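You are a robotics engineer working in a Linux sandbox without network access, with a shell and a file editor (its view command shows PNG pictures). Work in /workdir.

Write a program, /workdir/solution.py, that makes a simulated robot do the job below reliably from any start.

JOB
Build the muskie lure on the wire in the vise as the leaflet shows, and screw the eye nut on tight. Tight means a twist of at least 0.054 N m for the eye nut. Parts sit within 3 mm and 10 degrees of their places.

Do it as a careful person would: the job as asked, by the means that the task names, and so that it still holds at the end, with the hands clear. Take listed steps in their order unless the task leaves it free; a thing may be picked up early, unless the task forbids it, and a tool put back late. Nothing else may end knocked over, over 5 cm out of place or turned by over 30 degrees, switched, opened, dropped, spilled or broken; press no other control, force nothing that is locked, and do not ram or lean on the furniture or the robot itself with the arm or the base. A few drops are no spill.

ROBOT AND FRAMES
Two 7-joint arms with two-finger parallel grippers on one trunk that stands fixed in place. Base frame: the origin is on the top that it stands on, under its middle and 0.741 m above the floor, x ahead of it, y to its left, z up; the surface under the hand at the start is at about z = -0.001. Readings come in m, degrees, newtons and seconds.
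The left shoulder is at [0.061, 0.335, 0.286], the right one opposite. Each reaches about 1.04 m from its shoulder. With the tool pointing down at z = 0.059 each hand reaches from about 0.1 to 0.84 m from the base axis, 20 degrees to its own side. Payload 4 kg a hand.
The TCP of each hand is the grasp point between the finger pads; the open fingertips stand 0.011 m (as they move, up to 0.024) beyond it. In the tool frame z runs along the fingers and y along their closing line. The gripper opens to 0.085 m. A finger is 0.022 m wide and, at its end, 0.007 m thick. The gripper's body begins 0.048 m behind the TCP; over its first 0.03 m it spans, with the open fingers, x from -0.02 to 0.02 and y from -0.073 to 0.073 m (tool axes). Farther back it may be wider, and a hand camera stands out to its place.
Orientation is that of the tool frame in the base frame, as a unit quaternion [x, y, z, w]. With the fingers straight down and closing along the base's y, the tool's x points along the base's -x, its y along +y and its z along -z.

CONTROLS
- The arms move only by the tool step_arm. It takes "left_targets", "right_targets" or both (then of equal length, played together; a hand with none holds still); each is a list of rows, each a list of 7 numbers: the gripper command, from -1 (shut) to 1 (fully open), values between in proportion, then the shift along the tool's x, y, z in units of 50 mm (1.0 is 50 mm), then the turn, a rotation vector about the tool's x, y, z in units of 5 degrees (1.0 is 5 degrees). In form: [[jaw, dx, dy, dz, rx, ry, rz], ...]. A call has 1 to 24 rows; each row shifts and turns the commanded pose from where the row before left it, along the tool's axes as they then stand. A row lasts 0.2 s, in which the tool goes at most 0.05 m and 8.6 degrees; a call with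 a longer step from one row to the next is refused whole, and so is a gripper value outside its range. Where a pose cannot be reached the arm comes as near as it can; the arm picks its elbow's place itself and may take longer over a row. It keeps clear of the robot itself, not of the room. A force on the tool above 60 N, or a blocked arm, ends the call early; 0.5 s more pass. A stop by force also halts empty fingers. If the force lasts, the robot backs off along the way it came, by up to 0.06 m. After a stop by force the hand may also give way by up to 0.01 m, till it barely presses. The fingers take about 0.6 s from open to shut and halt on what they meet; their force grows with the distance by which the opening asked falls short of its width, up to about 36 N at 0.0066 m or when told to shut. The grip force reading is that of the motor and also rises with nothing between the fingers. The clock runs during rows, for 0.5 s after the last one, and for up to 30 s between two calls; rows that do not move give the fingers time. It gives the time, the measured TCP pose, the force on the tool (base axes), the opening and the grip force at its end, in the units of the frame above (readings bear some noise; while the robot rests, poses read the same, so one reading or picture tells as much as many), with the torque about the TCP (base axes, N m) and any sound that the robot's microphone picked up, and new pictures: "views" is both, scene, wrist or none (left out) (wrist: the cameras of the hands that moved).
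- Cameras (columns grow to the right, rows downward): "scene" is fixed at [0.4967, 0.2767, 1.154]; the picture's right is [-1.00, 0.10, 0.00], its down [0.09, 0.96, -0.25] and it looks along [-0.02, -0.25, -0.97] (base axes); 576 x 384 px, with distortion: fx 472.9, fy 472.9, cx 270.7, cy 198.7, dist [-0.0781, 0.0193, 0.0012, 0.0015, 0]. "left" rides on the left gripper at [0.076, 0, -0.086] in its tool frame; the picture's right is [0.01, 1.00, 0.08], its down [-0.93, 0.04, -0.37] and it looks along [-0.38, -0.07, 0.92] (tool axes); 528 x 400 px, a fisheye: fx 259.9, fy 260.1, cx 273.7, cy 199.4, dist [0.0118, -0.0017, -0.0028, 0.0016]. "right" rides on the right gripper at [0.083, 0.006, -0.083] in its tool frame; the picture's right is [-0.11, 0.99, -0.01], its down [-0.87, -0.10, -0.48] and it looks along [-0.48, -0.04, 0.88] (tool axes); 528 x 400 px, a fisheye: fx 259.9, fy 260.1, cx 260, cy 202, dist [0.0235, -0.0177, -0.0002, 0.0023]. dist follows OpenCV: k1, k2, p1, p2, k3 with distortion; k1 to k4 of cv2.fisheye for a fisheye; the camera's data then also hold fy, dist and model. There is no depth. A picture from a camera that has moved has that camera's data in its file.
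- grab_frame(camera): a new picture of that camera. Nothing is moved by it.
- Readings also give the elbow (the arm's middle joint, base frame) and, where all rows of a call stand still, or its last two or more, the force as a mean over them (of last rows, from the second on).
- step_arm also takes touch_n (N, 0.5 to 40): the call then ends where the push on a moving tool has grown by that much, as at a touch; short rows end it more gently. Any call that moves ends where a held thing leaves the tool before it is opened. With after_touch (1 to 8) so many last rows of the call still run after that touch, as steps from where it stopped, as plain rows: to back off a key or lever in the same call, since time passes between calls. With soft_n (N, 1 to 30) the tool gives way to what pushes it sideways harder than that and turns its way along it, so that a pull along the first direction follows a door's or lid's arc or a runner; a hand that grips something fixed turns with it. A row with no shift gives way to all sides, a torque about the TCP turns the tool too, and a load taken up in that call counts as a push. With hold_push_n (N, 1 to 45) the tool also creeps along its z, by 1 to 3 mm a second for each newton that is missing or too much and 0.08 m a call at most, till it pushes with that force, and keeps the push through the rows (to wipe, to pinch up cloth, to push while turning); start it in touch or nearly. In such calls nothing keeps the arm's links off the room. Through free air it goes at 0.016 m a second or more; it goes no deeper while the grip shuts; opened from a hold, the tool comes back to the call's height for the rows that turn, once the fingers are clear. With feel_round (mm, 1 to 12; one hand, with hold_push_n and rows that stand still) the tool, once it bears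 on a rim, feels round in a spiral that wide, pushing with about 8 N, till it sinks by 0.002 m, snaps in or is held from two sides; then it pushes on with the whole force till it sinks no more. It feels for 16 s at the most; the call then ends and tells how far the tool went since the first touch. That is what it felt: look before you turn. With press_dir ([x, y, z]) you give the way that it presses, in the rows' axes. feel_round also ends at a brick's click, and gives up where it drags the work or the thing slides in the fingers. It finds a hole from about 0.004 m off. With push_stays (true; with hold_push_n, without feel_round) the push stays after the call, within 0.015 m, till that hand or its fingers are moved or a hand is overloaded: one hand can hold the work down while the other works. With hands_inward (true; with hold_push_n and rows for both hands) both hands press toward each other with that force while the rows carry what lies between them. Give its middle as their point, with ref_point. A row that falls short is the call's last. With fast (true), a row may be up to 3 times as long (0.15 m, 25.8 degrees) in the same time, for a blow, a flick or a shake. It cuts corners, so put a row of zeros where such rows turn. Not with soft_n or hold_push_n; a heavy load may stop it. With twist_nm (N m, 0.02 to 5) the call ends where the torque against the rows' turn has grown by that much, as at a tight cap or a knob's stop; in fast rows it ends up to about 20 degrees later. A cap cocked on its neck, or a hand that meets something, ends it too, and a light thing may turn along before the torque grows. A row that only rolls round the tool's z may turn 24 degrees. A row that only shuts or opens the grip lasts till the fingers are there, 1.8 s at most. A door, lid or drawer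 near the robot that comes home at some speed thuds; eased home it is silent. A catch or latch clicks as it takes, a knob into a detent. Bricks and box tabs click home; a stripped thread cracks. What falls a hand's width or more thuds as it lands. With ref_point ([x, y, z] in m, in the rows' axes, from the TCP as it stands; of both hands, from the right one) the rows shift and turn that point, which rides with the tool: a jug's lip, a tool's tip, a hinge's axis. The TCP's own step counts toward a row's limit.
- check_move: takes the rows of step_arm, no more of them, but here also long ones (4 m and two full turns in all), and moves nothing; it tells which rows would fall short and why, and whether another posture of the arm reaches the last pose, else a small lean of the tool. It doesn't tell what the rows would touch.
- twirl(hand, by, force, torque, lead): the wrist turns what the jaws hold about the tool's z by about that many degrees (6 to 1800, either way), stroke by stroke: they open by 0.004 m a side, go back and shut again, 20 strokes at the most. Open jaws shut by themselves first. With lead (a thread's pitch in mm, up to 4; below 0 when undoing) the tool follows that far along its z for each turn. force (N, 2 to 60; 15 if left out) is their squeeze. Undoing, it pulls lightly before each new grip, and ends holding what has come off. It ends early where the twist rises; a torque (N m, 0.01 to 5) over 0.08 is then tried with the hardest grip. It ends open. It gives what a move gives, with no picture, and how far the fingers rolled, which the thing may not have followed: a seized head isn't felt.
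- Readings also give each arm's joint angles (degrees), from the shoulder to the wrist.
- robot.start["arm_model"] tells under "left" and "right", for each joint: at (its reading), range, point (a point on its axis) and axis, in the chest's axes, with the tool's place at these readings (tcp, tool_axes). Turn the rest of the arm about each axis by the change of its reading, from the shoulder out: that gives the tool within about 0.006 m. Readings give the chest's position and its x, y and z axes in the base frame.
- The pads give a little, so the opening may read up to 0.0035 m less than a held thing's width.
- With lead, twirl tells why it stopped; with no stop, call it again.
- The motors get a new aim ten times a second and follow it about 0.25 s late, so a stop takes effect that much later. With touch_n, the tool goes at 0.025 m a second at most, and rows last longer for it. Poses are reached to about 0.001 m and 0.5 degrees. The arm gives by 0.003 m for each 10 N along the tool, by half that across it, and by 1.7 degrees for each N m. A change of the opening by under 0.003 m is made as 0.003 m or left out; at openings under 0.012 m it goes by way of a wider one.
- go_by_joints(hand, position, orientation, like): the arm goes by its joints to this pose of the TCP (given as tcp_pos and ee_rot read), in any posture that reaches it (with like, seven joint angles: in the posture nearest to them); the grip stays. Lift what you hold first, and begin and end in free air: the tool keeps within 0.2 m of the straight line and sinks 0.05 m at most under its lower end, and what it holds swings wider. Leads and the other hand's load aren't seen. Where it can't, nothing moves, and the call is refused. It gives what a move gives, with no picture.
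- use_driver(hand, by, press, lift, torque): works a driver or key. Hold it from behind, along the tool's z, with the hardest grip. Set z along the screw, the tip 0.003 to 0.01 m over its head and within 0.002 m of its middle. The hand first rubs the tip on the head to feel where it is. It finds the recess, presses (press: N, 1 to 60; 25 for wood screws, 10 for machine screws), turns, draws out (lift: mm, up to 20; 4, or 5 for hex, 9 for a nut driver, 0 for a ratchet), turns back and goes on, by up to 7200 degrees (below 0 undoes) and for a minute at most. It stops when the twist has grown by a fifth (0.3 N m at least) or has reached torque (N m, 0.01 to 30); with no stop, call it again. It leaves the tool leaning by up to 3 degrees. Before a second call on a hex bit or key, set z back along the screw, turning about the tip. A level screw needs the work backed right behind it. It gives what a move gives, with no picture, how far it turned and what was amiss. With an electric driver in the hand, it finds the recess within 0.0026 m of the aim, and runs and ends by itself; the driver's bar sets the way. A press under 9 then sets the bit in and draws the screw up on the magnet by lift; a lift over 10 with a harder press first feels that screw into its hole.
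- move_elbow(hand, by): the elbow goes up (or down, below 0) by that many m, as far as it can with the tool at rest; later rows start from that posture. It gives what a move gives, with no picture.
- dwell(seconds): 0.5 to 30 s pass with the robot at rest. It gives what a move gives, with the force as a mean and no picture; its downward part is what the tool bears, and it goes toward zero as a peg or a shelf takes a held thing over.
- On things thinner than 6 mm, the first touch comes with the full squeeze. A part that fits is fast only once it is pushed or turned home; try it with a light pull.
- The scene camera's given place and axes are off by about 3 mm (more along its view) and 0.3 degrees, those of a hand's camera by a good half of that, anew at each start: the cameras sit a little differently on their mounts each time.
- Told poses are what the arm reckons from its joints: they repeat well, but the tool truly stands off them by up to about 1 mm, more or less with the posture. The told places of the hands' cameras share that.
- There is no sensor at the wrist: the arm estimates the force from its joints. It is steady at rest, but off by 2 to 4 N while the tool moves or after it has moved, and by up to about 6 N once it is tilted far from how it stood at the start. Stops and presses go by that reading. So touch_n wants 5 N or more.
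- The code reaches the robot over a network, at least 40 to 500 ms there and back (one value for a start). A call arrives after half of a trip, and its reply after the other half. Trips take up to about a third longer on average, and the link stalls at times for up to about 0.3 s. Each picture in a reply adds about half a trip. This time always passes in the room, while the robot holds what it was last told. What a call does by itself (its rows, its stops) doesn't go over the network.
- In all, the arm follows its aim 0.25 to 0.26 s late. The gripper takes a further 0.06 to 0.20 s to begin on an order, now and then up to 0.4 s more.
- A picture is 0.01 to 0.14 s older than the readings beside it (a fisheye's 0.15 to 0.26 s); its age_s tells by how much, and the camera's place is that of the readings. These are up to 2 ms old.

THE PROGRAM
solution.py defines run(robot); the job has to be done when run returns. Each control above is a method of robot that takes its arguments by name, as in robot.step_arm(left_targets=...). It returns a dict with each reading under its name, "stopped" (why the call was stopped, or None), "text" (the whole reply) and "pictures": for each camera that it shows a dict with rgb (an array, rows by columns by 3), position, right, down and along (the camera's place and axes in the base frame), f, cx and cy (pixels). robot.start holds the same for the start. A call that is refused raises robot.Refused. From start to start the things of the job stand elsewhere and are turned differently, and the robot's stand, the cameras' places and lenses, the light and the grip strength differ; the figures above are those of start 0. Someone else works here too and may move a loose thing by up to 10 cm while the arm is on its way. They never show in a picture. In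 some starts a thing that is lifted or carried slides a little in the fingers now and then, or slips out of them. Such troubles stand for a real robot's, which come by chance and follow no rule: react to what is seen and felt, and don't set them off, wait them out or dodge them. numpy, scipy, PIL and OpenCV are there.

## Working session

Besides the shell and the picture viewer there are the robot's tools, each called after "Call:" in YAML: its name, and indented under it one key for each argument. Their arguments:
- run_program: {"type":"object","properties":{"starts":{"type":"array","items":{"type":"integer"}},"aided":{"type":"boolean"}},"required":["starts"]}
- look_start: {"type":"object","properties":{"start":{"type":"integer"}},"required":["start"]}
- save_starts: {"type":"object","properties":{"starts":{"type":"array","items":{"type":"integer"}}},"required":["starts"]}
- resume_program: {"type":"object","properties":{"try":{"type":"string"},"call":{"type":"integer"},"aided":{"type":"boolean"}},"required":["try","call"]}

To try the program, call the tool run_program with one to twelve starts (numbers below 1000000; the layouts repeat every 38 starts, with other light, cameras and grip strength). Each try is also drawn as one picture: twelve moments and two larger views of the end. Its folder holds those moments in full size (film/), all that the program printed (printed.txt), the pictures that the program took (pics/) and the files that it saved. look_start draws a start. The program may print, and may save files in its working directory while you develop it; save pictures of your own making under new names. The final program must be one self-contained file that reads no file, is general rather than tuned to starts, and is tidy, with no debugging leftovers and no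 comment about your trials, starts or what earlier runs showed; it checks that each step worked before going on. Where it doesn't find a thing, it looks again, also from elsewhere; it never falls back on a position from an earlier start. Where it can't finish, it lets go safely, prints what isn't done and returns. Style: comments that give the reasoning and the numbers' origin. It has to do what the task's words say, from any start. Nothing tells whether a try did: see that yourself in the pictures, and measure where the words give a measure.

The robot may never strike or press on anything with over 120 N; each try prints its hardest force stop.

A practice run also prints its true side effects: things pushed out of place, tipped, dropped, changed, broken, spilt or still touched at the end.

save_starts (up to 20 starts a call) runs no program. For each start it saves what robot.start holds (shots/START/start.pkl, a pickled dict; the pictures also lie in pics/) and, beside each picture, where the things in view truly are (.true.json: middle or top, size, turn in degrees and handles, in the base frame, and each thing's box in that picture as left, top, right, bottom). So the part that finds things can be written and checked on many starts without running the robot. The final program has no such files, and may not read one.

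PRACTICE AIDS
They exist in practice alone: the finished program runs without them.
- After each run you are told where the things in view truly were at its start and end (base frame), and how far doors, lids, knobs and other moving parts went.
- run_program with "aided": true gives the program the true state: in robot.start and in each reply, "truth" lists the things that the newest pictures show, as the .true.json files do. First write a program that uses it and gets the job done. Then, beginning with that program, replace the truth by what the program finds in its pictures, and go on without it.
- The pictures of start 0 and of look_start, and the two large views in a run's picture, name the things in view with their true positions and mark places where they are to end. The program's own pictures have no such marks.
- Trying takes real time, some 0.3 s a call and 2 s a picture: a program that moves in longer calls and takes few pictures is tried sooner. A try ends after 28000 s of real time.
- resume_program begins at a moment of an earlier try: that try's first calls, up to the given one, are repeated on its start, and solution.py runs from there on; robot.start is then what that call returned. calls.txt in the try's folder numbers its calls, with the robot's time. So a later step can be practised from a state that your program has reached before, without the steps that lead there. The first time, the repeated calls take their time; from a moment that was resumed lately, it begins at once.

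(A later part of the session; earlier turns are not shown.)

Call:
run_program:
  starts: [76,77,78,79,80,81,83,84,85,86,88,89]
  aided: true

```text
start 76: the program ran to its end; ended at 1935 s after 999 calls; force stops 0; side effects: none; picture: runs/025_start76/film.png
truly, at the start (base frame, m): green bead middle [0.436, -0.132, 0.006], turned 153.0 degrees; small copper propeller middle [0.568, -0.031, 0.005], turned -23.0 degrees; brass bead middle [0.689, -0.081, 0.005], turned -142.0 degrees; spotted lure body middle [0.532, -0.285, 0.035], turned -43.0 degrees; brass bead middle [0.356, -0.089, 0.005], turned -89.0 degrees; lure head middle [0.482, -0.112, 0.025], turned 149.0 degrees; large steel propeller middle [0.333, 0.081, 0.02], turned -137.0 degrees; eye nut middle [0.817, -0.257, 0.005], turned -2.0 degrees; peg board middle [0.369, 0.066, 0.021], turned 160.0 degrees; lure leaflet middle [0.216, -0.209, 0.133], turned 155.0 degrees
truly, at the end (base frame, m): green bead middle [0.516, -0.113, 0.05], turned 163.0 degrees; small copper propeller middle [0.516, -0.114, 0.063], turned -96.0 degrees; spotted lure body middle [0.515, -0.113, 0.116], turned -123.0 degrees; lure head middle [0.516, -0.113, 0.179], turned 41.0 degrees; large steel propeller middle [0.516, -0.113, 0.201], turned 147.0 degrees; eye nut middle [0.515, -0.113, 0.225], turned 158.0 degrees
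   askew -8.4
   askew -8.5
   askew -8.2
At 660 s: the copper propeller does not stand along the vise.
   askew -8.7
   askew -8.1
   askew -8.6
   askew -8.6
   askew -3.3
870 brass l 60  c3
   probe [0. 0.] True sunk 3.0
946 spott r -44  c3
   probe [0. 0.] True sunk 2.4
1017 brass l 25  c2
1072 red h l 60  c6
At 1088 s: the left arm finds no free way.
   laid, lean 0
1185 red h r 0  c2
1242 steel l 25  c3
   askew -0.5
1314 eye n r 25 (0, 11, 11) c10
   laid, lean 102
1378 eye n r 44  c5
   probe [0. 0.] True sunk 2.3
1873 rolled 2646 [180, 71, 'S', 1, 'S']
   inspect [np.float64(0.56), np.float64(0.76), np.float64(0.35), np.float64(0.63), np.float64(0.4), np.float64(0.72), np.float64(0.68), np.float64(0.58)]
   askew -63.2
At 1884 s: the copper propeller does not stand along the vise.
   inspect [np.float64(0.56), np.float64(0.75), np.float64(0.37), np.float64(0.61), np.float64(0.1), np.float64(0.77), np.float64(0.73), np.float64(0.0)]
   askew -63.1
At 1890 s: the copper propeller does not stand along the vise.
   inspect [np.float64(0.54), np.float64(0.76), np.float64(0.36), np.float64(0.6), np.float64(0.21), np.float64(0.77), np.float64(0.76), np.float64(0.0)]
   askew -63.0
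At 1896 s: the copper propeller does not stand along the vise.
   inspect [np.float64(0.54), np.float64(0.77), np.float64(0.29), np.float64(0.6), np.float64(0.09), np.float64(0.77), np.float64(0.75), np.float64(0.0)]
   askew -63.1
At 1903 s: the copper propeller does not stand along the vise.
   inspect [np.float64(0.59), np.float64(0.76), np.float64(0.3), np.float64(0.6), np.float64(-0.01), np.float64(0.78), np.float64(0.71), np.float64(0.0)]
   askew -63.3
At 1909 s: the copper propeller does not stand along the vise.
   inspect [np.float64(0.6), np.float64(0.75), np.float64(0.42), np.float64(0.61), np.float64(0.1), np.float64(0.77), np.float64(0.72), np.float64(0.0)]
   askew -63.3
At 1916 s: the copper propeller does not stand along the vise.
   inspect [np.float64(0.53), np.float64(0.75), np.float64(0.36), np.float64(0.6), np.float64(0.21), np.float64(0.77), np.float64(0.74), np.float64(0.0)]
   askew -63.4
At 1922 s: the copper propeller does not stand along the vise.
   inspect [np.float64(0.53), np.float64(0.75), np.float64(0.38), np.float64(0.61), np.float64(0.44), np.float64(0.78), np.float64(0.75), np.float64(0.0)]
   askew -63.4
At 1929 s: the copper propeller does not stand along the vise.
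Not done: 8 attempts at one step have failed. Parts not on the wire: none.

start 77: the program ran to its end; ended at 1249 s after 644 calls; force stops 0; side effects: none; picture: runs/025_start77/film.png
truly, at the start (base frame, m): green bead middle [0.303, 0.098, -0.002], turned -67.0 degrees; small copper propeller middle [0.177, 0.414, 0.011], turned -37.0 degrees; brass bead middle [0.188, 0.206, -0.004], turned -125.0 degrees; spotted lure body middle [0.281, -0.149, 0.026], turned 158.0 degrees; brass bead middle [0.302, 0.061, -0.004], turned -107.0 degrees; lure head middle [0.275, 0.446, 0.02], turned 26.0 degrees; large steel propeller middle [0.374, 0.017, 0.011], turned -109.0 degrees; eye nut middle [0.277, 0.232, -0.004], turned 33.0 degrees; lure leaflet middle [0.612, -0.106, 0.13], turned -87.0 degrees; peg board middle [0.352, -0.069, 0.012], turned -47.0 degrees; peg board middle [0.251, 0.374, 0.002], turned -73.0 degrees
truly, at the end (base frame, m): green bead middle [0.257, 0.162, 0.04], turned -65.0 degrees; small copper propeller middle [0.257, 0.162, 0.053], turned -80.0 degrees; brass bead middle [0.256, 0.162, 0.065], turned -128.0 degrees; spotted lure body middle [0.256, 0.161, 0.106], turned -29.0 degrees; lure head middle [0.256, 0.162, 0.168], turned 35.0 degrees; large steel propeller middle [0.257, 0.162, 0.189], turned -80.0 degrees; eye nut middle [0.257, 0.162, 0.213], turned 11.0 degrees
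truly, parts that move: end porch window turns from 0 (shut) to 80 (open) degrees: 0 at the start, 0 to 0 on the way, 0 at the end
survey 105 size 1.011 table -0.0099 vise [0.257  0.1623] 99.6 []
149 eye n r -12 (1, 11, 3) c6
   laid, lean 103
225 green l 53  c6
300 coppe r 44  c8
   askew 0.3
372 brass r 53  c6
426 spott r 44  c4
491 brass r 25  c3
546 red h r 35  c3
   probe [0. 0.] True sunk 2.1
   probe [0.0022 0.    ] True sunk -0.1
   probe [-0.0022  0.    ] True sunk 1.2
At 633 s: the steel propeller is not where it was seen.
720 steel r 0  c4
   askew -0.2
772 eye n r 35  c4
   probe [0. 0.] True sunk 0.7
   probe [0.0022 0.    ] True sunk 3.4
  862 tighten {'stopped': 'the grip shut on nothing'}
1221 rolled 2064 [180, 110, 'S', 1, 'S']
   inspect [np.float64(0.57), np.float64(0.66), np.float64(0.45), np.float64(0.63), np.float64(0.17), np.float64(0.7), np.float64(0.61), np.float64(0.6)]
   askew -0.5
   askew -1.7
The lure is built and its eye nut is tight.

start 78: the program ran to its end; ended at 1205 s after 551 calls; force stops 0; side effects: none; picture: runs/025_start78/film.png
truly, at the start (base frame, m): green bead middle [0.174, 0.046, 0.002], turned 123.0 degrees; small copper propeller middle [0.425, 0.038, 0.001], turned 160.0 degrees; brass bead middle [0.387, -0.068, 0.001], turned -14.0 degrees; spotted lure body middle [0.238, -0.065, 0.031], turned -134.0 degrees; brass bead middle [0.218, 0.051, 0.001], turned 6.0 degrees; lure head middle [0.313, 0.224, 0.025], turned 132.0 degrees; large steel propeller middle [0.045, -0.129, 0.001], turned -153.0 degrees; eye nut middle [0.372, 0.316, 0.0], turned -144.0 degrees; lure leaflet middle [0.573, -0.235, 0.128], turned -77.0 degrees; peg board middle [0.311, -0.254, 0.017], turned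 -84.0 degrees; peg board middle [0.28, 0.212, 0.006], turned -112.0 degrees
truly, at the end (base frame, m): green bead middle [0.275, -0.014, 0.046], turned 81.0 degrees; small copper propeller middle [0.275, -0.014, 0.059], turned 90.0 degrees; brass bead middle [0.275, -0.015, 0.071], turned -12.0 degrees; spotted lure body middle [0.276, -0.015, 0.113], turned -119.0 degrees; brass bead middle [0.275, -0.015, 0.156], turned 12.0 degrees; lure head middle [0.275, -0.014, 0.177], turned 106.0 degrees; large steel propeller middle [0.275, -0.016, 0.199], turned -91.0 degrees; eye nut middle [0.275, -0.015, 0.224], turned -110.0 degrees
survey 114 size 1.042 table -0.0061 vise [ 0.275  -0.0148] 89.7 []
171 green l -44  c6
250 coppe r 44  c8
   askew -0.0
331 brass l 44  c4
403 spott l 44  c3
481 brass r 35  c3
534 red h r 0  c2
606 steel l 0  c3
   askew -0.6
666 eye n l 60  c7
   probe [0. 0.] True sunk 2.9
  1106 tighten {'stopped': 'the grip shut on nothing'}
1166 rolled 2379 ['S', 81, 'S', 1, 'S']
   inspect [np.float64(0.6), np.float64(0.74), np.float64(0.42), np.float64(0.74), np.float64(0.19), np.float64(0.62), np.float64(0.52), np.float64(0.7)]
   askew 0.5
   askew 0.3
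The lure is built and its eye nut is tight.

start 79: the program ran to its end; ended at 2047 s after 1027 calls; force stops 0; side effects: none; picture: runs/025_start79/film.png
truly, at the start (base frame, m): green bead middle [0.615, 0.013, -0.002], turned 113.0 degrees; small copper propeller middle [0.332, -0.219, -0.003], turned 129.0 degrees; brass bead middle [0.373, -0.167, -0.004], turned 37.0 degrees; spotted lure body middle [0.378, -0.013, 0.024], turned -119.0 degrees; brass bead middle [0.588, -0.133, 0.01], turned 11.0 degrees; lure head middle [0.477, 0.002, 0.005], turned -30.0 degrees; large steel propeller middle [0.688, -0.005, -0.003], turned 177.0 degrees; eye nut middle [0.432, -0.042, -0.004], turned 127.0 degrees; peg board middle [0.222, -0.024, 0.002], turned 5.0 degrees
truly, at the end (base frame, m): green bead middle [0.426, -0.106, 0.037], turned 71.0 degrees; small copper propeller middle [0.426, -0.105, 0.05], turned 156.0 degrees; brass bead middle [0.373, -0.167, -0.004], turned 37.0 degrees; spotted lure body middle [0.378, -0.013, 0.024], turned -119.0 degrees; brass bead middle [0.588, -0.133, 0.01], turned 11.0 degrees; lure head middle [0.477, 0.002, 0.005], turned -30.0 degrees; large steel propeller middle [0.688, -0.005, -0.003], turned 177.0 degrees; eye nut middle [0.432, -0.042, -0.004], turned 127.0 degrees
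survey 96 size 0.935 table -0.0090 vise [ 0.4253 -0.1053] 173.9 []
147 green l 53  c4
212 coppe l 53  c6
   askew -14.3
   askew -13.5
   askew -11.9
   askew -11.9
   askew -11.2
   askew -12.1
   askew -12.1
   askew -11.6
At 410 s: the copper propeller does not stand along the vise.
   askew -11.9
   askew -9.1
   askew -9.5
   askew -10.5
   askew -11.6
   askew -11.5
   askew -11.9
   askew -12.3
At 643 s: the copper propeller does not stand along the vise.
   askew -12.0
   askew -12.1
   askew -11.7
   askew -12.0
   askew -11.8
   askew -11.6
   askew -11.4
   askew -11.9
At 878 s: the copper propeller does not stand along the vise.
   askew -12.2
   askew -11.9
   askew -12.3
   askew -11.3
   askew -11.5
   askew -12.2
   askew -11.9
   askew -11.5
At 1113 s: the copper propeller does not stand along the vise.
   askew -11.9
   askew -12.4
   askew -12.4
   askew -12.6
   askew -12.7
   askew -12.0
   askew -11.9
   askew -12.4
At 1343 s: the copper propeller does not stand along the vise.
   askew -12.3
   askew -12.2
   askew -12.4
   askew -12.4
   askew -12.6
   askew -11.9
   askew -12.2
   askew -12.1
At 1575 s: the copper propeller does not stand along the vise.
   askew -12.8
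   askew -13.1
   askew -13.0
   askew -13.4
   askew -14.2
   askew -14.4
   askew -13.3
   askew -13.9
At 1805 s: the copper propeller does not stand along the vise.
   askew -13.6
   askew -12.7
   askew -13.0
   askew -13.8
   askew -14.3
   askew -19.3
   askew -19.1
   askew -18.5
At 2035 s: the copper propeller does not stand along the vise.
Not done: 8 attempts at one step have failed. Parts not on the wire: brass bead, spotted body, brass bead, red head, steel propeller, eye nut.

start 80: the program ran to its end; ended at 1591 s after 756 calls; force stops 0; side effects: none; picture: runs/025_start80/film.png
truly, at the start (base frame, m): green bead middle [0.611, -0.293, 0.003], turned 111.0 degrees; small copper propeller middle [0.338, -0.16, 0.002], turned 131.0 degrees; brass bead middle [0.061, -0.159, 0.014], turned 15.0 degrees; spotted lure body middle [0.228, -0.025, 0.029], turned -4.0 degrees; brass bead middle [0.494, -0.07, 0.001], turned -174.0 degrees; lure head middle [0.251, -0.223, 0.01], turned 104.0 degrees; large steel propeller middle [0.413, -0.097, 0.002], turned -90.0 degrees; eye nut middle [0.349, -0.061, 0.001], turned -79.0 degrees; lure leaflet middle [0.59, 0.059, 0.133], turned -7.0 degrees
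truly, at the end (base frame, m): green bead middle [0.291, -0.182, 0.042], turned 157.0 degrees; small copper propeller middle [0.291, -0.181, 0.054], turned -14.0 degrees; brass bead middle [0.291, -0.181, 0.065], turned 34.0 degrees; spotted lure body middle [0.291, -0.181, 0.103], turned -22.0 degrees; lure head middle [0.291, -0.181, 0.16], turned 60.0 degrees; large steel propeller middle [0.291, -0.181, 0.18], turned 163.0 degrees; eye nut middle [0.291, -0.181, 0.202], turned 56.0 degrees; end porch window middle [0.738, 0.405, 0.93], turned to 0.0 degrees (shut 0.0, open 80.0)
truly, parts that move: end porch window turns from 0 (shut) to 80 (open) degrees: 0 at the start, 0 to 0 on the way, 0 at the end
survey 110 size 0.940 table -0.0047 vise [ 0.2907 -0.181 ] 167.2 []
156 red h l -12  c3
   laid, lean 0
At 216 s: the copper propeller is not where it was seen.
305 green r 60  c4
384 coppe l 12 (2, 11, 11) c6
At 397 s: the jaws are shut without the copper propeller.
  replan copper propeller
  replan copper propeller
522 coppe r -25 (2, 11, 11) c6
   laid, lean 0
  replan copper propeller
600 coppe l 44  c6
  624 hover {'stopped': 'stopped (left hand): the held thing left the tool; the commanded pose is now the measured one', '
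At 624 s: the left arm was stopped: stopped (left hand): the held thing left the tool; the commanded pose is now the measured one.
707 coppe r -44  c6
   askew -0.7
777 brass l 44  c6
852 spott r -12  c3
914 brass l 25  c3
964 red h l 25  c2
1013 steel l 12  c3
   probe [0. 0.] True sunk -2.0
   askew -3.8
1092 eye n l 60  c4
   probe [0. 0.] True sunk 2.8
1574 rolled 2526 [181, 110, 'S', 2, 'S']
   inspect [np.float64(0.65), np.float64(0.78), np.float64(0.47), np.float64(0.62), np.float64(0.0), np.float64(0.61), np.float64(0.49), np.float64(0.0)]
   askew -0.5
   askew -0.7
The lure is built and its eye nut is tight.

start 81: the program ran to its end; ended at 1130 s after 593 calls; force stops 0; side effects: none; picture: runs/025_start81/film.png
truly, at the start (base frame, m): green bead middle [0.595, 0.234, 0.021], turned -47.0 degrees; small copper propeller middle [0.282, -0.239, 0.005], turned -7.0 degrees; brass bead middle [0.447, -0.001, 0.005], turned -173.0 degrees; spotted lure body middle [0.576, 0.198, 0.052], turned -42.0 degrees; brass bead middle [0.313, 0.133, 0.005], turned 128.0 degrees; lure head middle [0.344, -0.009, 0.018], turned -167.0 degrees; large steel propeller middle [0.438, -0.076, 0.005], turned 133.0 degrees; eye nut middle [0.135, 0.057, 0.004], turned -152.0 degrees; lure leaflet middle [0.396, 0.493, 0.124], turned 38.0 degrees; peg board middle [0.521, 0.22, 0.021], turned 3.0 degrees
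truly, at the end (base frame, m): small copper propeller middle [0.381, 0.037, 0.065], turned 35.0 degrees; spotted lure body middle [0.38, 0.036, 0.121], turned -53.0 degrees; lure head middle [0.38, 0.038, 0.187], turned -148.0 degrees; large steel propeller middle [0.381, 0.036, 0.21], turned -148.0 degrees; eye nut middle [0.38, 0.037, 0.235], turned -167.0 degrees
truly, parts that move: end porch window turns from 0 (shut) to 80 (open) degrees: 0 at the start, 0 to 0 on the way, 0 at the end
survey 96 size 1.074 table -0.0020 vise [0.38   0.0367] 31.6 []
147 red h l -12 (1, 11, 3) c5
   laid, lean 0
194 green l -44  c6
253 coppe l 44  c7
   askew 6.6
   askew 3.0
352 brass r 53  c3
417 spott l 0  c3
475 brass r 35  c3
At 513 s: the brass bead does not show in its place on the wire.
605 red h r 12  c1
664 steel l 0  c3
   askew -0.3
729 eye n r 25  c9
   probe [0. 0.] True sunk 2.6
  1058 tighten {'stopped': 'the grip shut on nothing'}
1106 rolled 1769 ['S', 1, 'S', 0, 'S']
   inspect [np.float64(0.65), np.float64(0.76), np.float64(0.45), np.float64(0.71), np.float64(0.51), np.float64(0.77), np.float64(0.67), np.float64(0.68)]
   askew 3.5
   askew -1.0
The lure is built and its eye nut is tight.

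start 83: the program ran to its end; ended at 1118 s after 585 calls; force stops 0; side effects: none; picture: runs/025_start83/film.png
truly, at the start (base frame, m): green bead middle [0.264, 0.056, 0.0], turned 136.0 degrees; small copper propeller middle [0.437, 0.173, -0.001], turned 103.0 degrees; brass bead middle [0.281, 0.147, 0.013], turned 77.0 degrees; spotted lure body middle [0.322, 0.028, 0.03], turned -128.0 degrees; brass bead middle [0.158, -0.102, -0.001], turned -142.0 degrees; lure head middle [0.294, 0.249, 0.009], turned -48.0 degrees; large steel propeller middle [0.325, -0.224, 0.014], turned -91.0 degrees; eye nut middle [0.179, 0.043, -0.001], turned -42.0 degrees
truly, at the end (base frame, m): green bead middle [0.245, -0.019, 0.044], turned 110.0 degrees; small copper propeller middle [0.244, -0.019, 0.058], turned -70.0 degrees; brass bead middle [0.244, -0.019, 0.07], turned 26.0 degrees; spotted lure body middle [0.244, -0.019, 0.112], turned -103.0 degrees; brass bead middle [0.245, -0.019, 0.154], turned -112.0 degrees; lure head middle [0.245, -0.018, 0.176], turned -49.0 degrees; large steel propeller middle [0.244, -0.018, 0.198], turned -80.0 degrees; eye nut middle [0.244, -0.019, 0.222], turned 61.0 degrees
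survey 97 size 1.042 table -0.0072 vise [ 0.2441 -0.0188] 100.7 []
146 green r 53  c7
217 coppe r 0  c0
   laid, lean 0
296 coppe r 44  c7
   askew 5.8
351 brass r 35  c5
  387 thread {'stopped': "stopped in row 3 (right hand): the force on the tool changed by as much as was asked; the command
  388 thread {'heard': 'thud'}
405 spott r 44  c3
479 brass l 25  c2
548 red h r 0  c3
613 steel l 12  c6
   askew -1.2
669 eye n l 25  c9
   probe [0. 0.] True sunk 2.9
1059 rolled 2044 [180, 2, 'S', 2, 'S']
   inspect [np.float64(0.59), np.float64(0.73), np.float64(0.39), np.float64(0.69), np.float64(0.28), np.float64(0.69), np.float64(0.6), np.float64(0.73)]
   askew 9.5
At 1066 s: the copper propeller does not stand along the vise.
   inspect [np.float64(0.6), np.float64(0.73), np.float64(0.42), np.float64(0.68), np.float64(0.3), np.float64(0.68), np.float64(0.58), np.float64(0.73)]
   askew 9.2
At 1072 s: the copper propeller does not stand along the vise.
   inspect [np.float64(0.58), np.float64(0.76), np.float64(0.44), np.float64(0.7), np.float64(0.3), np.float64(0.68), np.float64(0.63), np.float64(0.7)]
   askew 8.8
At 1078 s: the copper propeller does not stand along the vise.
   inspect [np.float64(0.59), np.float64(0.77), np.float64(0.43), np.float64(0.7), np.float64(0.24), np.float64(0.68), np.float64(0.61), np.float64(0.72)]
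   askew 8.8
At 1084 s: the copper propeller does not stand along the vise.
   inspect [np.float64(0.61), np.float64(0.76), np.float64(0.4), np.float64(0.7), np.float64(0.29), np.float64(0.67), np.float64(0.62), np.float64(0.7)]
   askew 8.8
At 1091 s: the copper propeller does not stand along the vise.
   inspect [np.float64(0.63), np.float64(0.76), np.float64(0.42), np.float64(0.71), np.float64(0.31), np.float64(0.66), np.float64(0.66), np.float64(0.7)]
   askew 8.6
At 1097 s: the copper propeller does not stand along the vise.
   inspect [np.float64(0.62), np.float64(0.76), np.float64(0.45), np.float64(0.71), np.float64(0.25), np.float64(0.66), np.float64(0.67), np.float64(0.71)]
   askew 8.7
At 1104 s: the copper propeller does not stand along the vise.
   inspect [np.float64(0.64), np.float64(0.75), np.float64(0.41), np.float64(0.72), np.float64(0.28), np.float64(0.67), np.float64(0.63), np.float64(0.69)]
   askew 8.8
At 1110 s: the copper propeller does not stand along the vise.
Not done: 8 attempts at one step have failed. Parts not on the wire: none.

start 84: the program ran to its end; ended at 1053 s after 560 calls; force stops 0; side effects: none; picture: runs/025_start84/film.png
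truly, at the start (base frame, m): green bead middle [0.181, -0.022, 0.002], turned 101.0 degrees; small copper propeller middle [0.234, -0.146, 0.001], turned 61.0 degrees; brass bead middle [0.413, -0.056, 0.0], turned -68.0 degrees; spotted lure body middle [0.173, -0.083, 0.03], turned -144.0 degrees; brass bead middle [0.276, 0.215, 0.0], turned 74.0 degrees; lure head middle [0.475, -0.173, 0.01], turned -105.0 degrees; large steel propeller middle [0.135, -0.171, 0.001], turned -33.0 degrees; eye nut middle [0.524, -0.265, 0.0], turned 69.0 degrees; peg board middle [0.355, -0.318, 0.006], turned 176.0 degrees
truly, at the end (base frame, m): small copper propeller middle [0.283, -0.08, 0.056], turned 121.0 degrees; spotted lure body middle [0.283, -0.08, 0.108], turned -123.0 degrees; lure head middle [0.282, -0.08, 0.169], turned -149.0 degrees; large steel propeller middle [0.282, -0.08, 0.19], turned -61.0 degrees; eye nut middle [0.283, -0.08, 0.214], turned 161.0 degrees
survey 99 size 0.996 table -0.0053 vise [ 0.2821 -0.0788] 120.1 []
156 green l 53  c5
217 coppe l -12  c3
   laid, lean 0
289 coppe r 44  c4
   askew 0.5
357 brass r 53  c4
431 spott l 0  c3
477 brass l 25  c2
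522 red h l 35  c2
577 steel l 0  c3
   askew -1.8
639 eye n r 35  c6
   probe [0. 0.] True sunk 2.8
1026 rolled 2034 [180, 12, 'S', 2, 'S']
   inspect [np.float64(0.63), np.float64(0.77), np.float64(0.58), np.float64(0.66), np.float64(0.0), np.float64(0.72), np.float64(0.04), np.float64(0.0)]
   askew 0.3
   askew -66.7
At 1032 s: the steel propeller does not stand along the vise.
   inspect [np.float64(0.57), np.float64(0.77), np.float64(0.59), np.float64(0.66), np.float64(0.0), np.float64(0.72), np.float64(0.03), np.float64(0.0)]
   askew 0.2
   askew -66.7
At 1038 s: the steel propeller does not stand along the vise.
   inspect [np.float64(0.53), np.float64(0.76), np.float64(0.54), np.float64(0.68), np.float64(0.6), np.float64(0.65), np.float64(0.76), np.float64(0.0)]
   askew -0.1
   askew -3.6
The lure is built and its eye nut is tight.

start 85: the program ran to its end; ended at 1632 s after 980 calls; force stops 0; side effects: none; picture: runs/025_start85/film.png
truly, at the start (base frame, m): green bead middle [0.378, -0.12, 0.018], turned 14.0 degrees; small copper propeller middle [0.419, 0.147, 0.003], turned -103.0 degrees; brass bead middle [0.156, 0.162, 0.003], turned 47.0 degrees; spotted lure body middle [0.244, 0.067, 0.033], turned 135.0 degrees; brass bead middle [0.266, -0.087, 0.017], turned -162.0 degrees; lure head middle [0.375, 0.401, 0.027], turned -64.0 degrees; large steel propeller middle [0.353, 0.17, 0.003], turned -130.0 degrees; eye nut middle [0.398, 0.077, 0.002], turned -159.0 degrees; lure leaflet middle [0.538, -0.209, 0.128], turned -103.0 degrees; peg board middle [0.336, 0.345, 0.008], turned -57.0 degrees; peg board middle [0.308, -0.126, 0.018], turned -104.0 degrees
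truly, at the end (base frame, m): green bead middle [0.296, 0.108, 0.047], turned 44.0 degrees; small copper propeller middle [0.295, 0.108, 0.06], turned -115.0 degrees; brass bead middle [0.156, 0.162, 0.003], turned 47.0 degrees; spotted lure body middle [0.244, 0.067, 0.033], turned 135.0 degrees; brass bead middle [0.266, -0.087, 0.017], turned -162.0 degrees; lure head middle [0.375, 0.401, 0.027], turned -64.0 degrees; large steel propeller middle [0.353, 0.17, 0.003], turned -130.0 degrees; eye nut middle [0.398, 0.077, 0.002], turned -159.0 degrees
survey 100 size 1.019 table -0.0044 vise [0.2949 0.1085] 77.1 []
148 green r 44  c5
217 coppe l 44  c5
   askew -18.0
   askew -17.7
   askew -17.5
   askew -17.6
   askew -17.9
   askew -17.7
   askew -18.0
   askew -18.1
At 391 s: the copper propeller does not stand along the vise.
   askew -17.4
   askew -16.9
   askew -17.1
   askew -17.4
   askew -16.8
   askew -16.5
   askew -16.6
   askew -17.1
At 568 s: the copper propeller does not stand along the vise.
   askew -17.0
   askew -17.2
   askew -17.6
   askew -18.1
   askew -17.7
   askew -17.2
   askew -17.2
   askew -17.1
At 743 s: the copper propeller does not stand along the vise.
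   askew -17.4
   askew -17.1
   askew -17.0
   askew -17.1
   askew -17.1
   askew -16.9
   askew -16.7
   askew -16.1
At 920 s: the copper propeller does not stand along the vise.
   askew -16.4
   askew -16.3
   askew -16.1
   askew -15.3
   askew -15.8
   askew -15.9
   askew -15.7
   askew -15.9
At 1098 s: the copper propeller does not stand along the vise.
   askew -15.5
   askew -16.0
   askew -16.6
   askew -17.3
   askew -16.9
   askew -17.0
   askew -17.2
   askew -17.3
At 1272 s: the copper propeller does not stand along the vise.
   askew -17.4
   askew -17.2
   askew -10.5
   askew -9.9
   askew -9.8
   askew -9.9
   askew -10.4
   askew -10.5
At 1448 s: the copper propeller does not stand along the vise.
   askew -10.2
   askew -10.6
   askew -10.7
   askew -10.7
   askew -10.5
   askew -11.0
   askew -10.7
   askew -11.5
At 1624 s: the copper propeller does not stand along the vise.
Not done: 8 attempts at one step have failed. Parts not on the wire: brass bead, spotted body, brass bead, red head, steel propeller, eye nut.

start 86: the program ran to its end; ended at 102 s after 41 calls; force stops 0; side effects: none; picture: runs/025_start86/film.png
truly, at the start (base frame, m): green bead middle [0.587, -0.449, -0.001], turned 41.0 degrees; small copper propeller middle [0.194, -0.117, -0.002], turned -163.0 degrees; brass bead middle [0.37, -0.331, -0.003], turned 15.0 degrees; spotted lure body middle [0.346, -0.137, 0.026], turned 153.0 degrees; brass bead middle [0.456, -0.263, -0.003], turned 168.0 degrees; lure head middle [0.169, -0.192, 0.007], turned 17.0 degrees; large steel propeller middle [0.355, -0.254, -0.002], turned 140.0 degrees; eye nut middle [0.314, -0.119, -0.003], turned -26.0 degrees
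truly, at the end (base frame, m): green bead middle [0.587, -0.449, -0.001], turned 41.0 degrees; small copper propeller middle [0.194, -0.117, -0.002], turned -163.0 degrees; brass bead middle [0.37, -0.331, -0.003], turned 15.0 degrees; spotted lure body middle [0.346, -0.137, 0.026], turned 153.0 degrees; brass bead middle [0.456, -0.263, -0.003], turned 168.0 degrees; lure head middle [0.169, -0.192, 0.007], turned 17.0 degrees; large steel propeller middle [0.355, -0.254, -0.002], turned 140.0 degrees; eye nut middle [0.314, -0.119, -0.003], turned -26.0 degrees; peg board middle [0.575, -0.312, 0.012], turned -33.0 degrees; lure leaflet middle [0.788, -0.216, 0.118], turned -35.0 degrees
Not done: the vise, the boards or the leaflet are not to be seen. Parts not on the wire: green bead, copper propeller, brass bead, spotted body, brass bead, red head, steel propeller, eye nut.

start 88: the program ran to its end; ended at 1531 s after 735 calls; force stops 0; side effects: none; picture: runs/025_start88/film.png
truly, at the start (base frame, m): green bead middle [0.419, 0.041, 0.002], turned 143.0 degrees; small copper propeller middle [0.212, 0.129, 0.001], turned 118.0 degrees; brass bead middle [0.253, 0.441, 0.0], turned 174.0 degrees; spotted lure body middle [0.172, -0.092, 0.029], turned 58.0 degrees; brass bead middle [0.397, 0.086, 0.0], turned 45.0 degrees; lure head middle [0.38, 0.352, 0.009], turned 99.0 degrees; large steel propeller middle [0.202, -0.209, 0.001], turned 103.0 degrees; eye nut middle [0.181, 0.352, 0.0], turned 93.0 degrees; peg board middle [0.315, -0.158, 0.015], turned -82.0 degrees; lure leaflet middle [0.568, -0.209, 0.121], turned -64.0 degrees; peg board middle [0.279, 0.273, 0.006], turned -80.0 degrees
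truly, at the end (base frame, m): small copper propeller middle [0.267, 0.048, 0.055], turned 99.0 degrees; spotted lure body middle [0.266, 0.048, 0.106], turned 90.0 degrees; lure head middle [0.266, 0.047, 0.165], turned 146.0 degrees; large steel propeller middle [0.266, 0.048, 0.185], turned 98.0 degrees; eye nut middle [0.266, 0.048, 0.208], turned -39.0 degrees
truly, parts that move: end porch window turns from 0 (shut) to 80 (open) degrees: 0 at the start, 0 to 0 on the way, 0 at the end
survey 98 size 0.971 table -0.0053 vise [0.2656 0.0476] 97.8 []
154 green l 60  c4
238 coppe r 0  c0
   laid, lean 0
314 coppe l -44  c7
   probe [0. 0.] True sunk -1.3
   askew 0.6
405 brass r 44  c4
   probe [0. 0.] True sunk 2.1
500 spott l 0  c3
554 brass l 25  c3
622 red h r 25  c2
  641 pick {'stopped': 'stopped in row 5 (right hand): the held thing left the tool; the commanded pose is now the measur
At 641 s: the right arm was stopped: stopped in row 5 (right hand): the held thing left the tool; the commanded pose is now the measured one.
736 red h r 25 (0, 11, 3) c6
  780 set_down {'stopped': 'stopped in row 7 (right hand): the held thing left the tool; the commanded pose is now the measur
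At 780 s: the right arm was stopped: stopped in row 7 (right hand): the held thing left the tool; the commanded pose is now the measured one.
854 red h l 25  c2
912 steel l 0  c3
   askew 0.1
980 eye n r -12 (1, 11, 11) c5
   laid, lean 103
1060 eye n r 44  c4
   probe [0. 0.] True sunk 3.4
1512 rolled 2178 [179, 12, 'S', 2, 'S']
   inspect [np.float64(0.54), np.float64(0.77), np.float64(0.54), np.float64(0.61), np.float64(0.66), np.float64(0.67), np.float64(0.54), np.float64(0.58)]
   askew 0.9
   askew 3.4
The lure is built and its eye nut is tight.

start 89: the program ran to its end; ended at 576 s after 217 calls; force stops 0; side effects: mp tail prop is still touched; picture: runs/025_start89/film.png
truly, at the start (base frame, m): green bead middle [0.469, 0.083, 0.0], turned 14.0 degrees; small copper propeller middle [0.091, -0.046, -0.001], turned -95.0 degrees; brass bead middle [0.239, -0.216, -0.001], turned -166.0 degrees; spotted lure body middle [0.684, -0.079, 0.026], turned -150.0 degrees; brass bead middle [0.391, 0.023, -0.001], turned 50.0 degrees; lure head middle [0.33, 0.044, 0.007], turned 132.0 degrees; large steel propeller middle [0.535, 0.112, -0.001], turned 76.0 degrees; eye nut middle [0.165, 0.091, -0.001], turned 168.0 degrees; lure leaflet middle [0.61, 0.332, 0.124], turned -9.0 degrees; peg board middle [0.562, -0.029, 0.013], turned -2.0 degrees; peg board middle [0.219, -0.022, 0.004], turned 3.0 degrees
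truly, at the end (base frame, m): green bead middle [0.369, -0.053, 0.04], turned 6.0 degrees; small copper propeller middle [0.083, -0.044, 0.116], turned -45.0 degrees; spotted lure body middle [0.684, -0.079, 0.026], turned -150.0 degrees; lure head middle [0.33, 0.044, 0.007], turned 132.0 degrees; large steel propeller middle [0.535, 0.112, -0.001], turned 76.0 degrees; eye nut middle [0.165, 0.091, -0.001], turned 168.0 degrees; peg board middle [0.219, -0.022, 0.004], turned 3.0 degrees
survey 102 size 0.928 table -0.0057 vise [ 0.3704 -0.0527] 0.2 []
144 green r 53  c3
225 coppe l -35 (2, 11, 11) c10
At 238 s: the jaws are shut without the copper propeller.
  replan copper propeller
367 coppe l 35 (2, 11, 11) c10
At 380 s: the jaws are shut without the copper propeller.
473 coppe l -25 (2, 11, 11) c8
At 490 s: the left arm finds no free way.
At 504 s: the left arm finds no free way.
At 519 s: the left arm finds no free way.
At 532 s: the left arm finds no free way.
At 546 s: the left arm finds no free way.
At 562 s: the left arm finds no free way.
Not done: 8 attempts at one step have failed. Parts not on the wire: copper propeller, brass bead, spotted body, brass bead, red head, steel propeller, eye nut.
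The arms stay where they are: the left arm finds no free way.
```

```bash
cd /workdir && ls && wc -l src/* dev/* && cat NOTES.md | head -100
```

```text
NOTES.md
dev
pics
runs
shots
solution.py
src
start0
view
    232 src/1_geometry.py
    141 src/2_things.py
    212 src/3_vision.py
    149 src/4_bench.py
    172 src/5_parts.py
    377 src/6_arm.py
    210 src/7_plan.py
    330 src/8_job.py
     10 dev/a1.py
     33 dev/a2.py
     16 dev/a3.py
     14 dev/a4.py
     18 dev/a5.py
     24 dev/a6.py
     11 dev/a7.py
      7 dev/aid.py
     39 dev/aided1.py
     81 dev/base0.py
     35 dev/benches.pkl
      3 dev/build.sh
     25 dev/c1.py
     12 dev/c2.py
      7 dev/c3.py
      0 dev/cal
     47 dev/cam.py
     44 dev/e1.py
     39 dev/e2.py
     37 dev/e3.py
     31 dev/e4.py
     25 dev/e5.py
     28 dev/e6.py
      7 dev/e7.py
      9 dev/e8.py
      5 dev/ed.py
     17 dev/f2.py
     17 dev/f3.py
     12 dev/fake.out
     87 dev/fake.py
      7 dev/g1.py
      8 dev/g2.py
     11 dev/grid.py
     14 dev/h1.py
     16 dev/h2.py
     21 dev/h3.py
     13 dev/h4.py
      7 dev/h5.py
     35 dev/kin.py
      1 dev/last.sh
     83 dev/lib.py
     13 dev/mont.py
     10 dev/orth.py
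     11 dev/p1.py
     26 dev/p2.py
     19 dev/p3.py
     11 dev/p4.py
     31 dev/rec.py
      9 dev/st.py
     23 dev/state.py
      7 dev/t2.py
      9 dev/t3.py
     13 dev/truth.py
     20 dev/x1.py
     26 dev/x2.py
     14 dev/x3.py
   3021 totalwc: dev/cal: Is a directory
```

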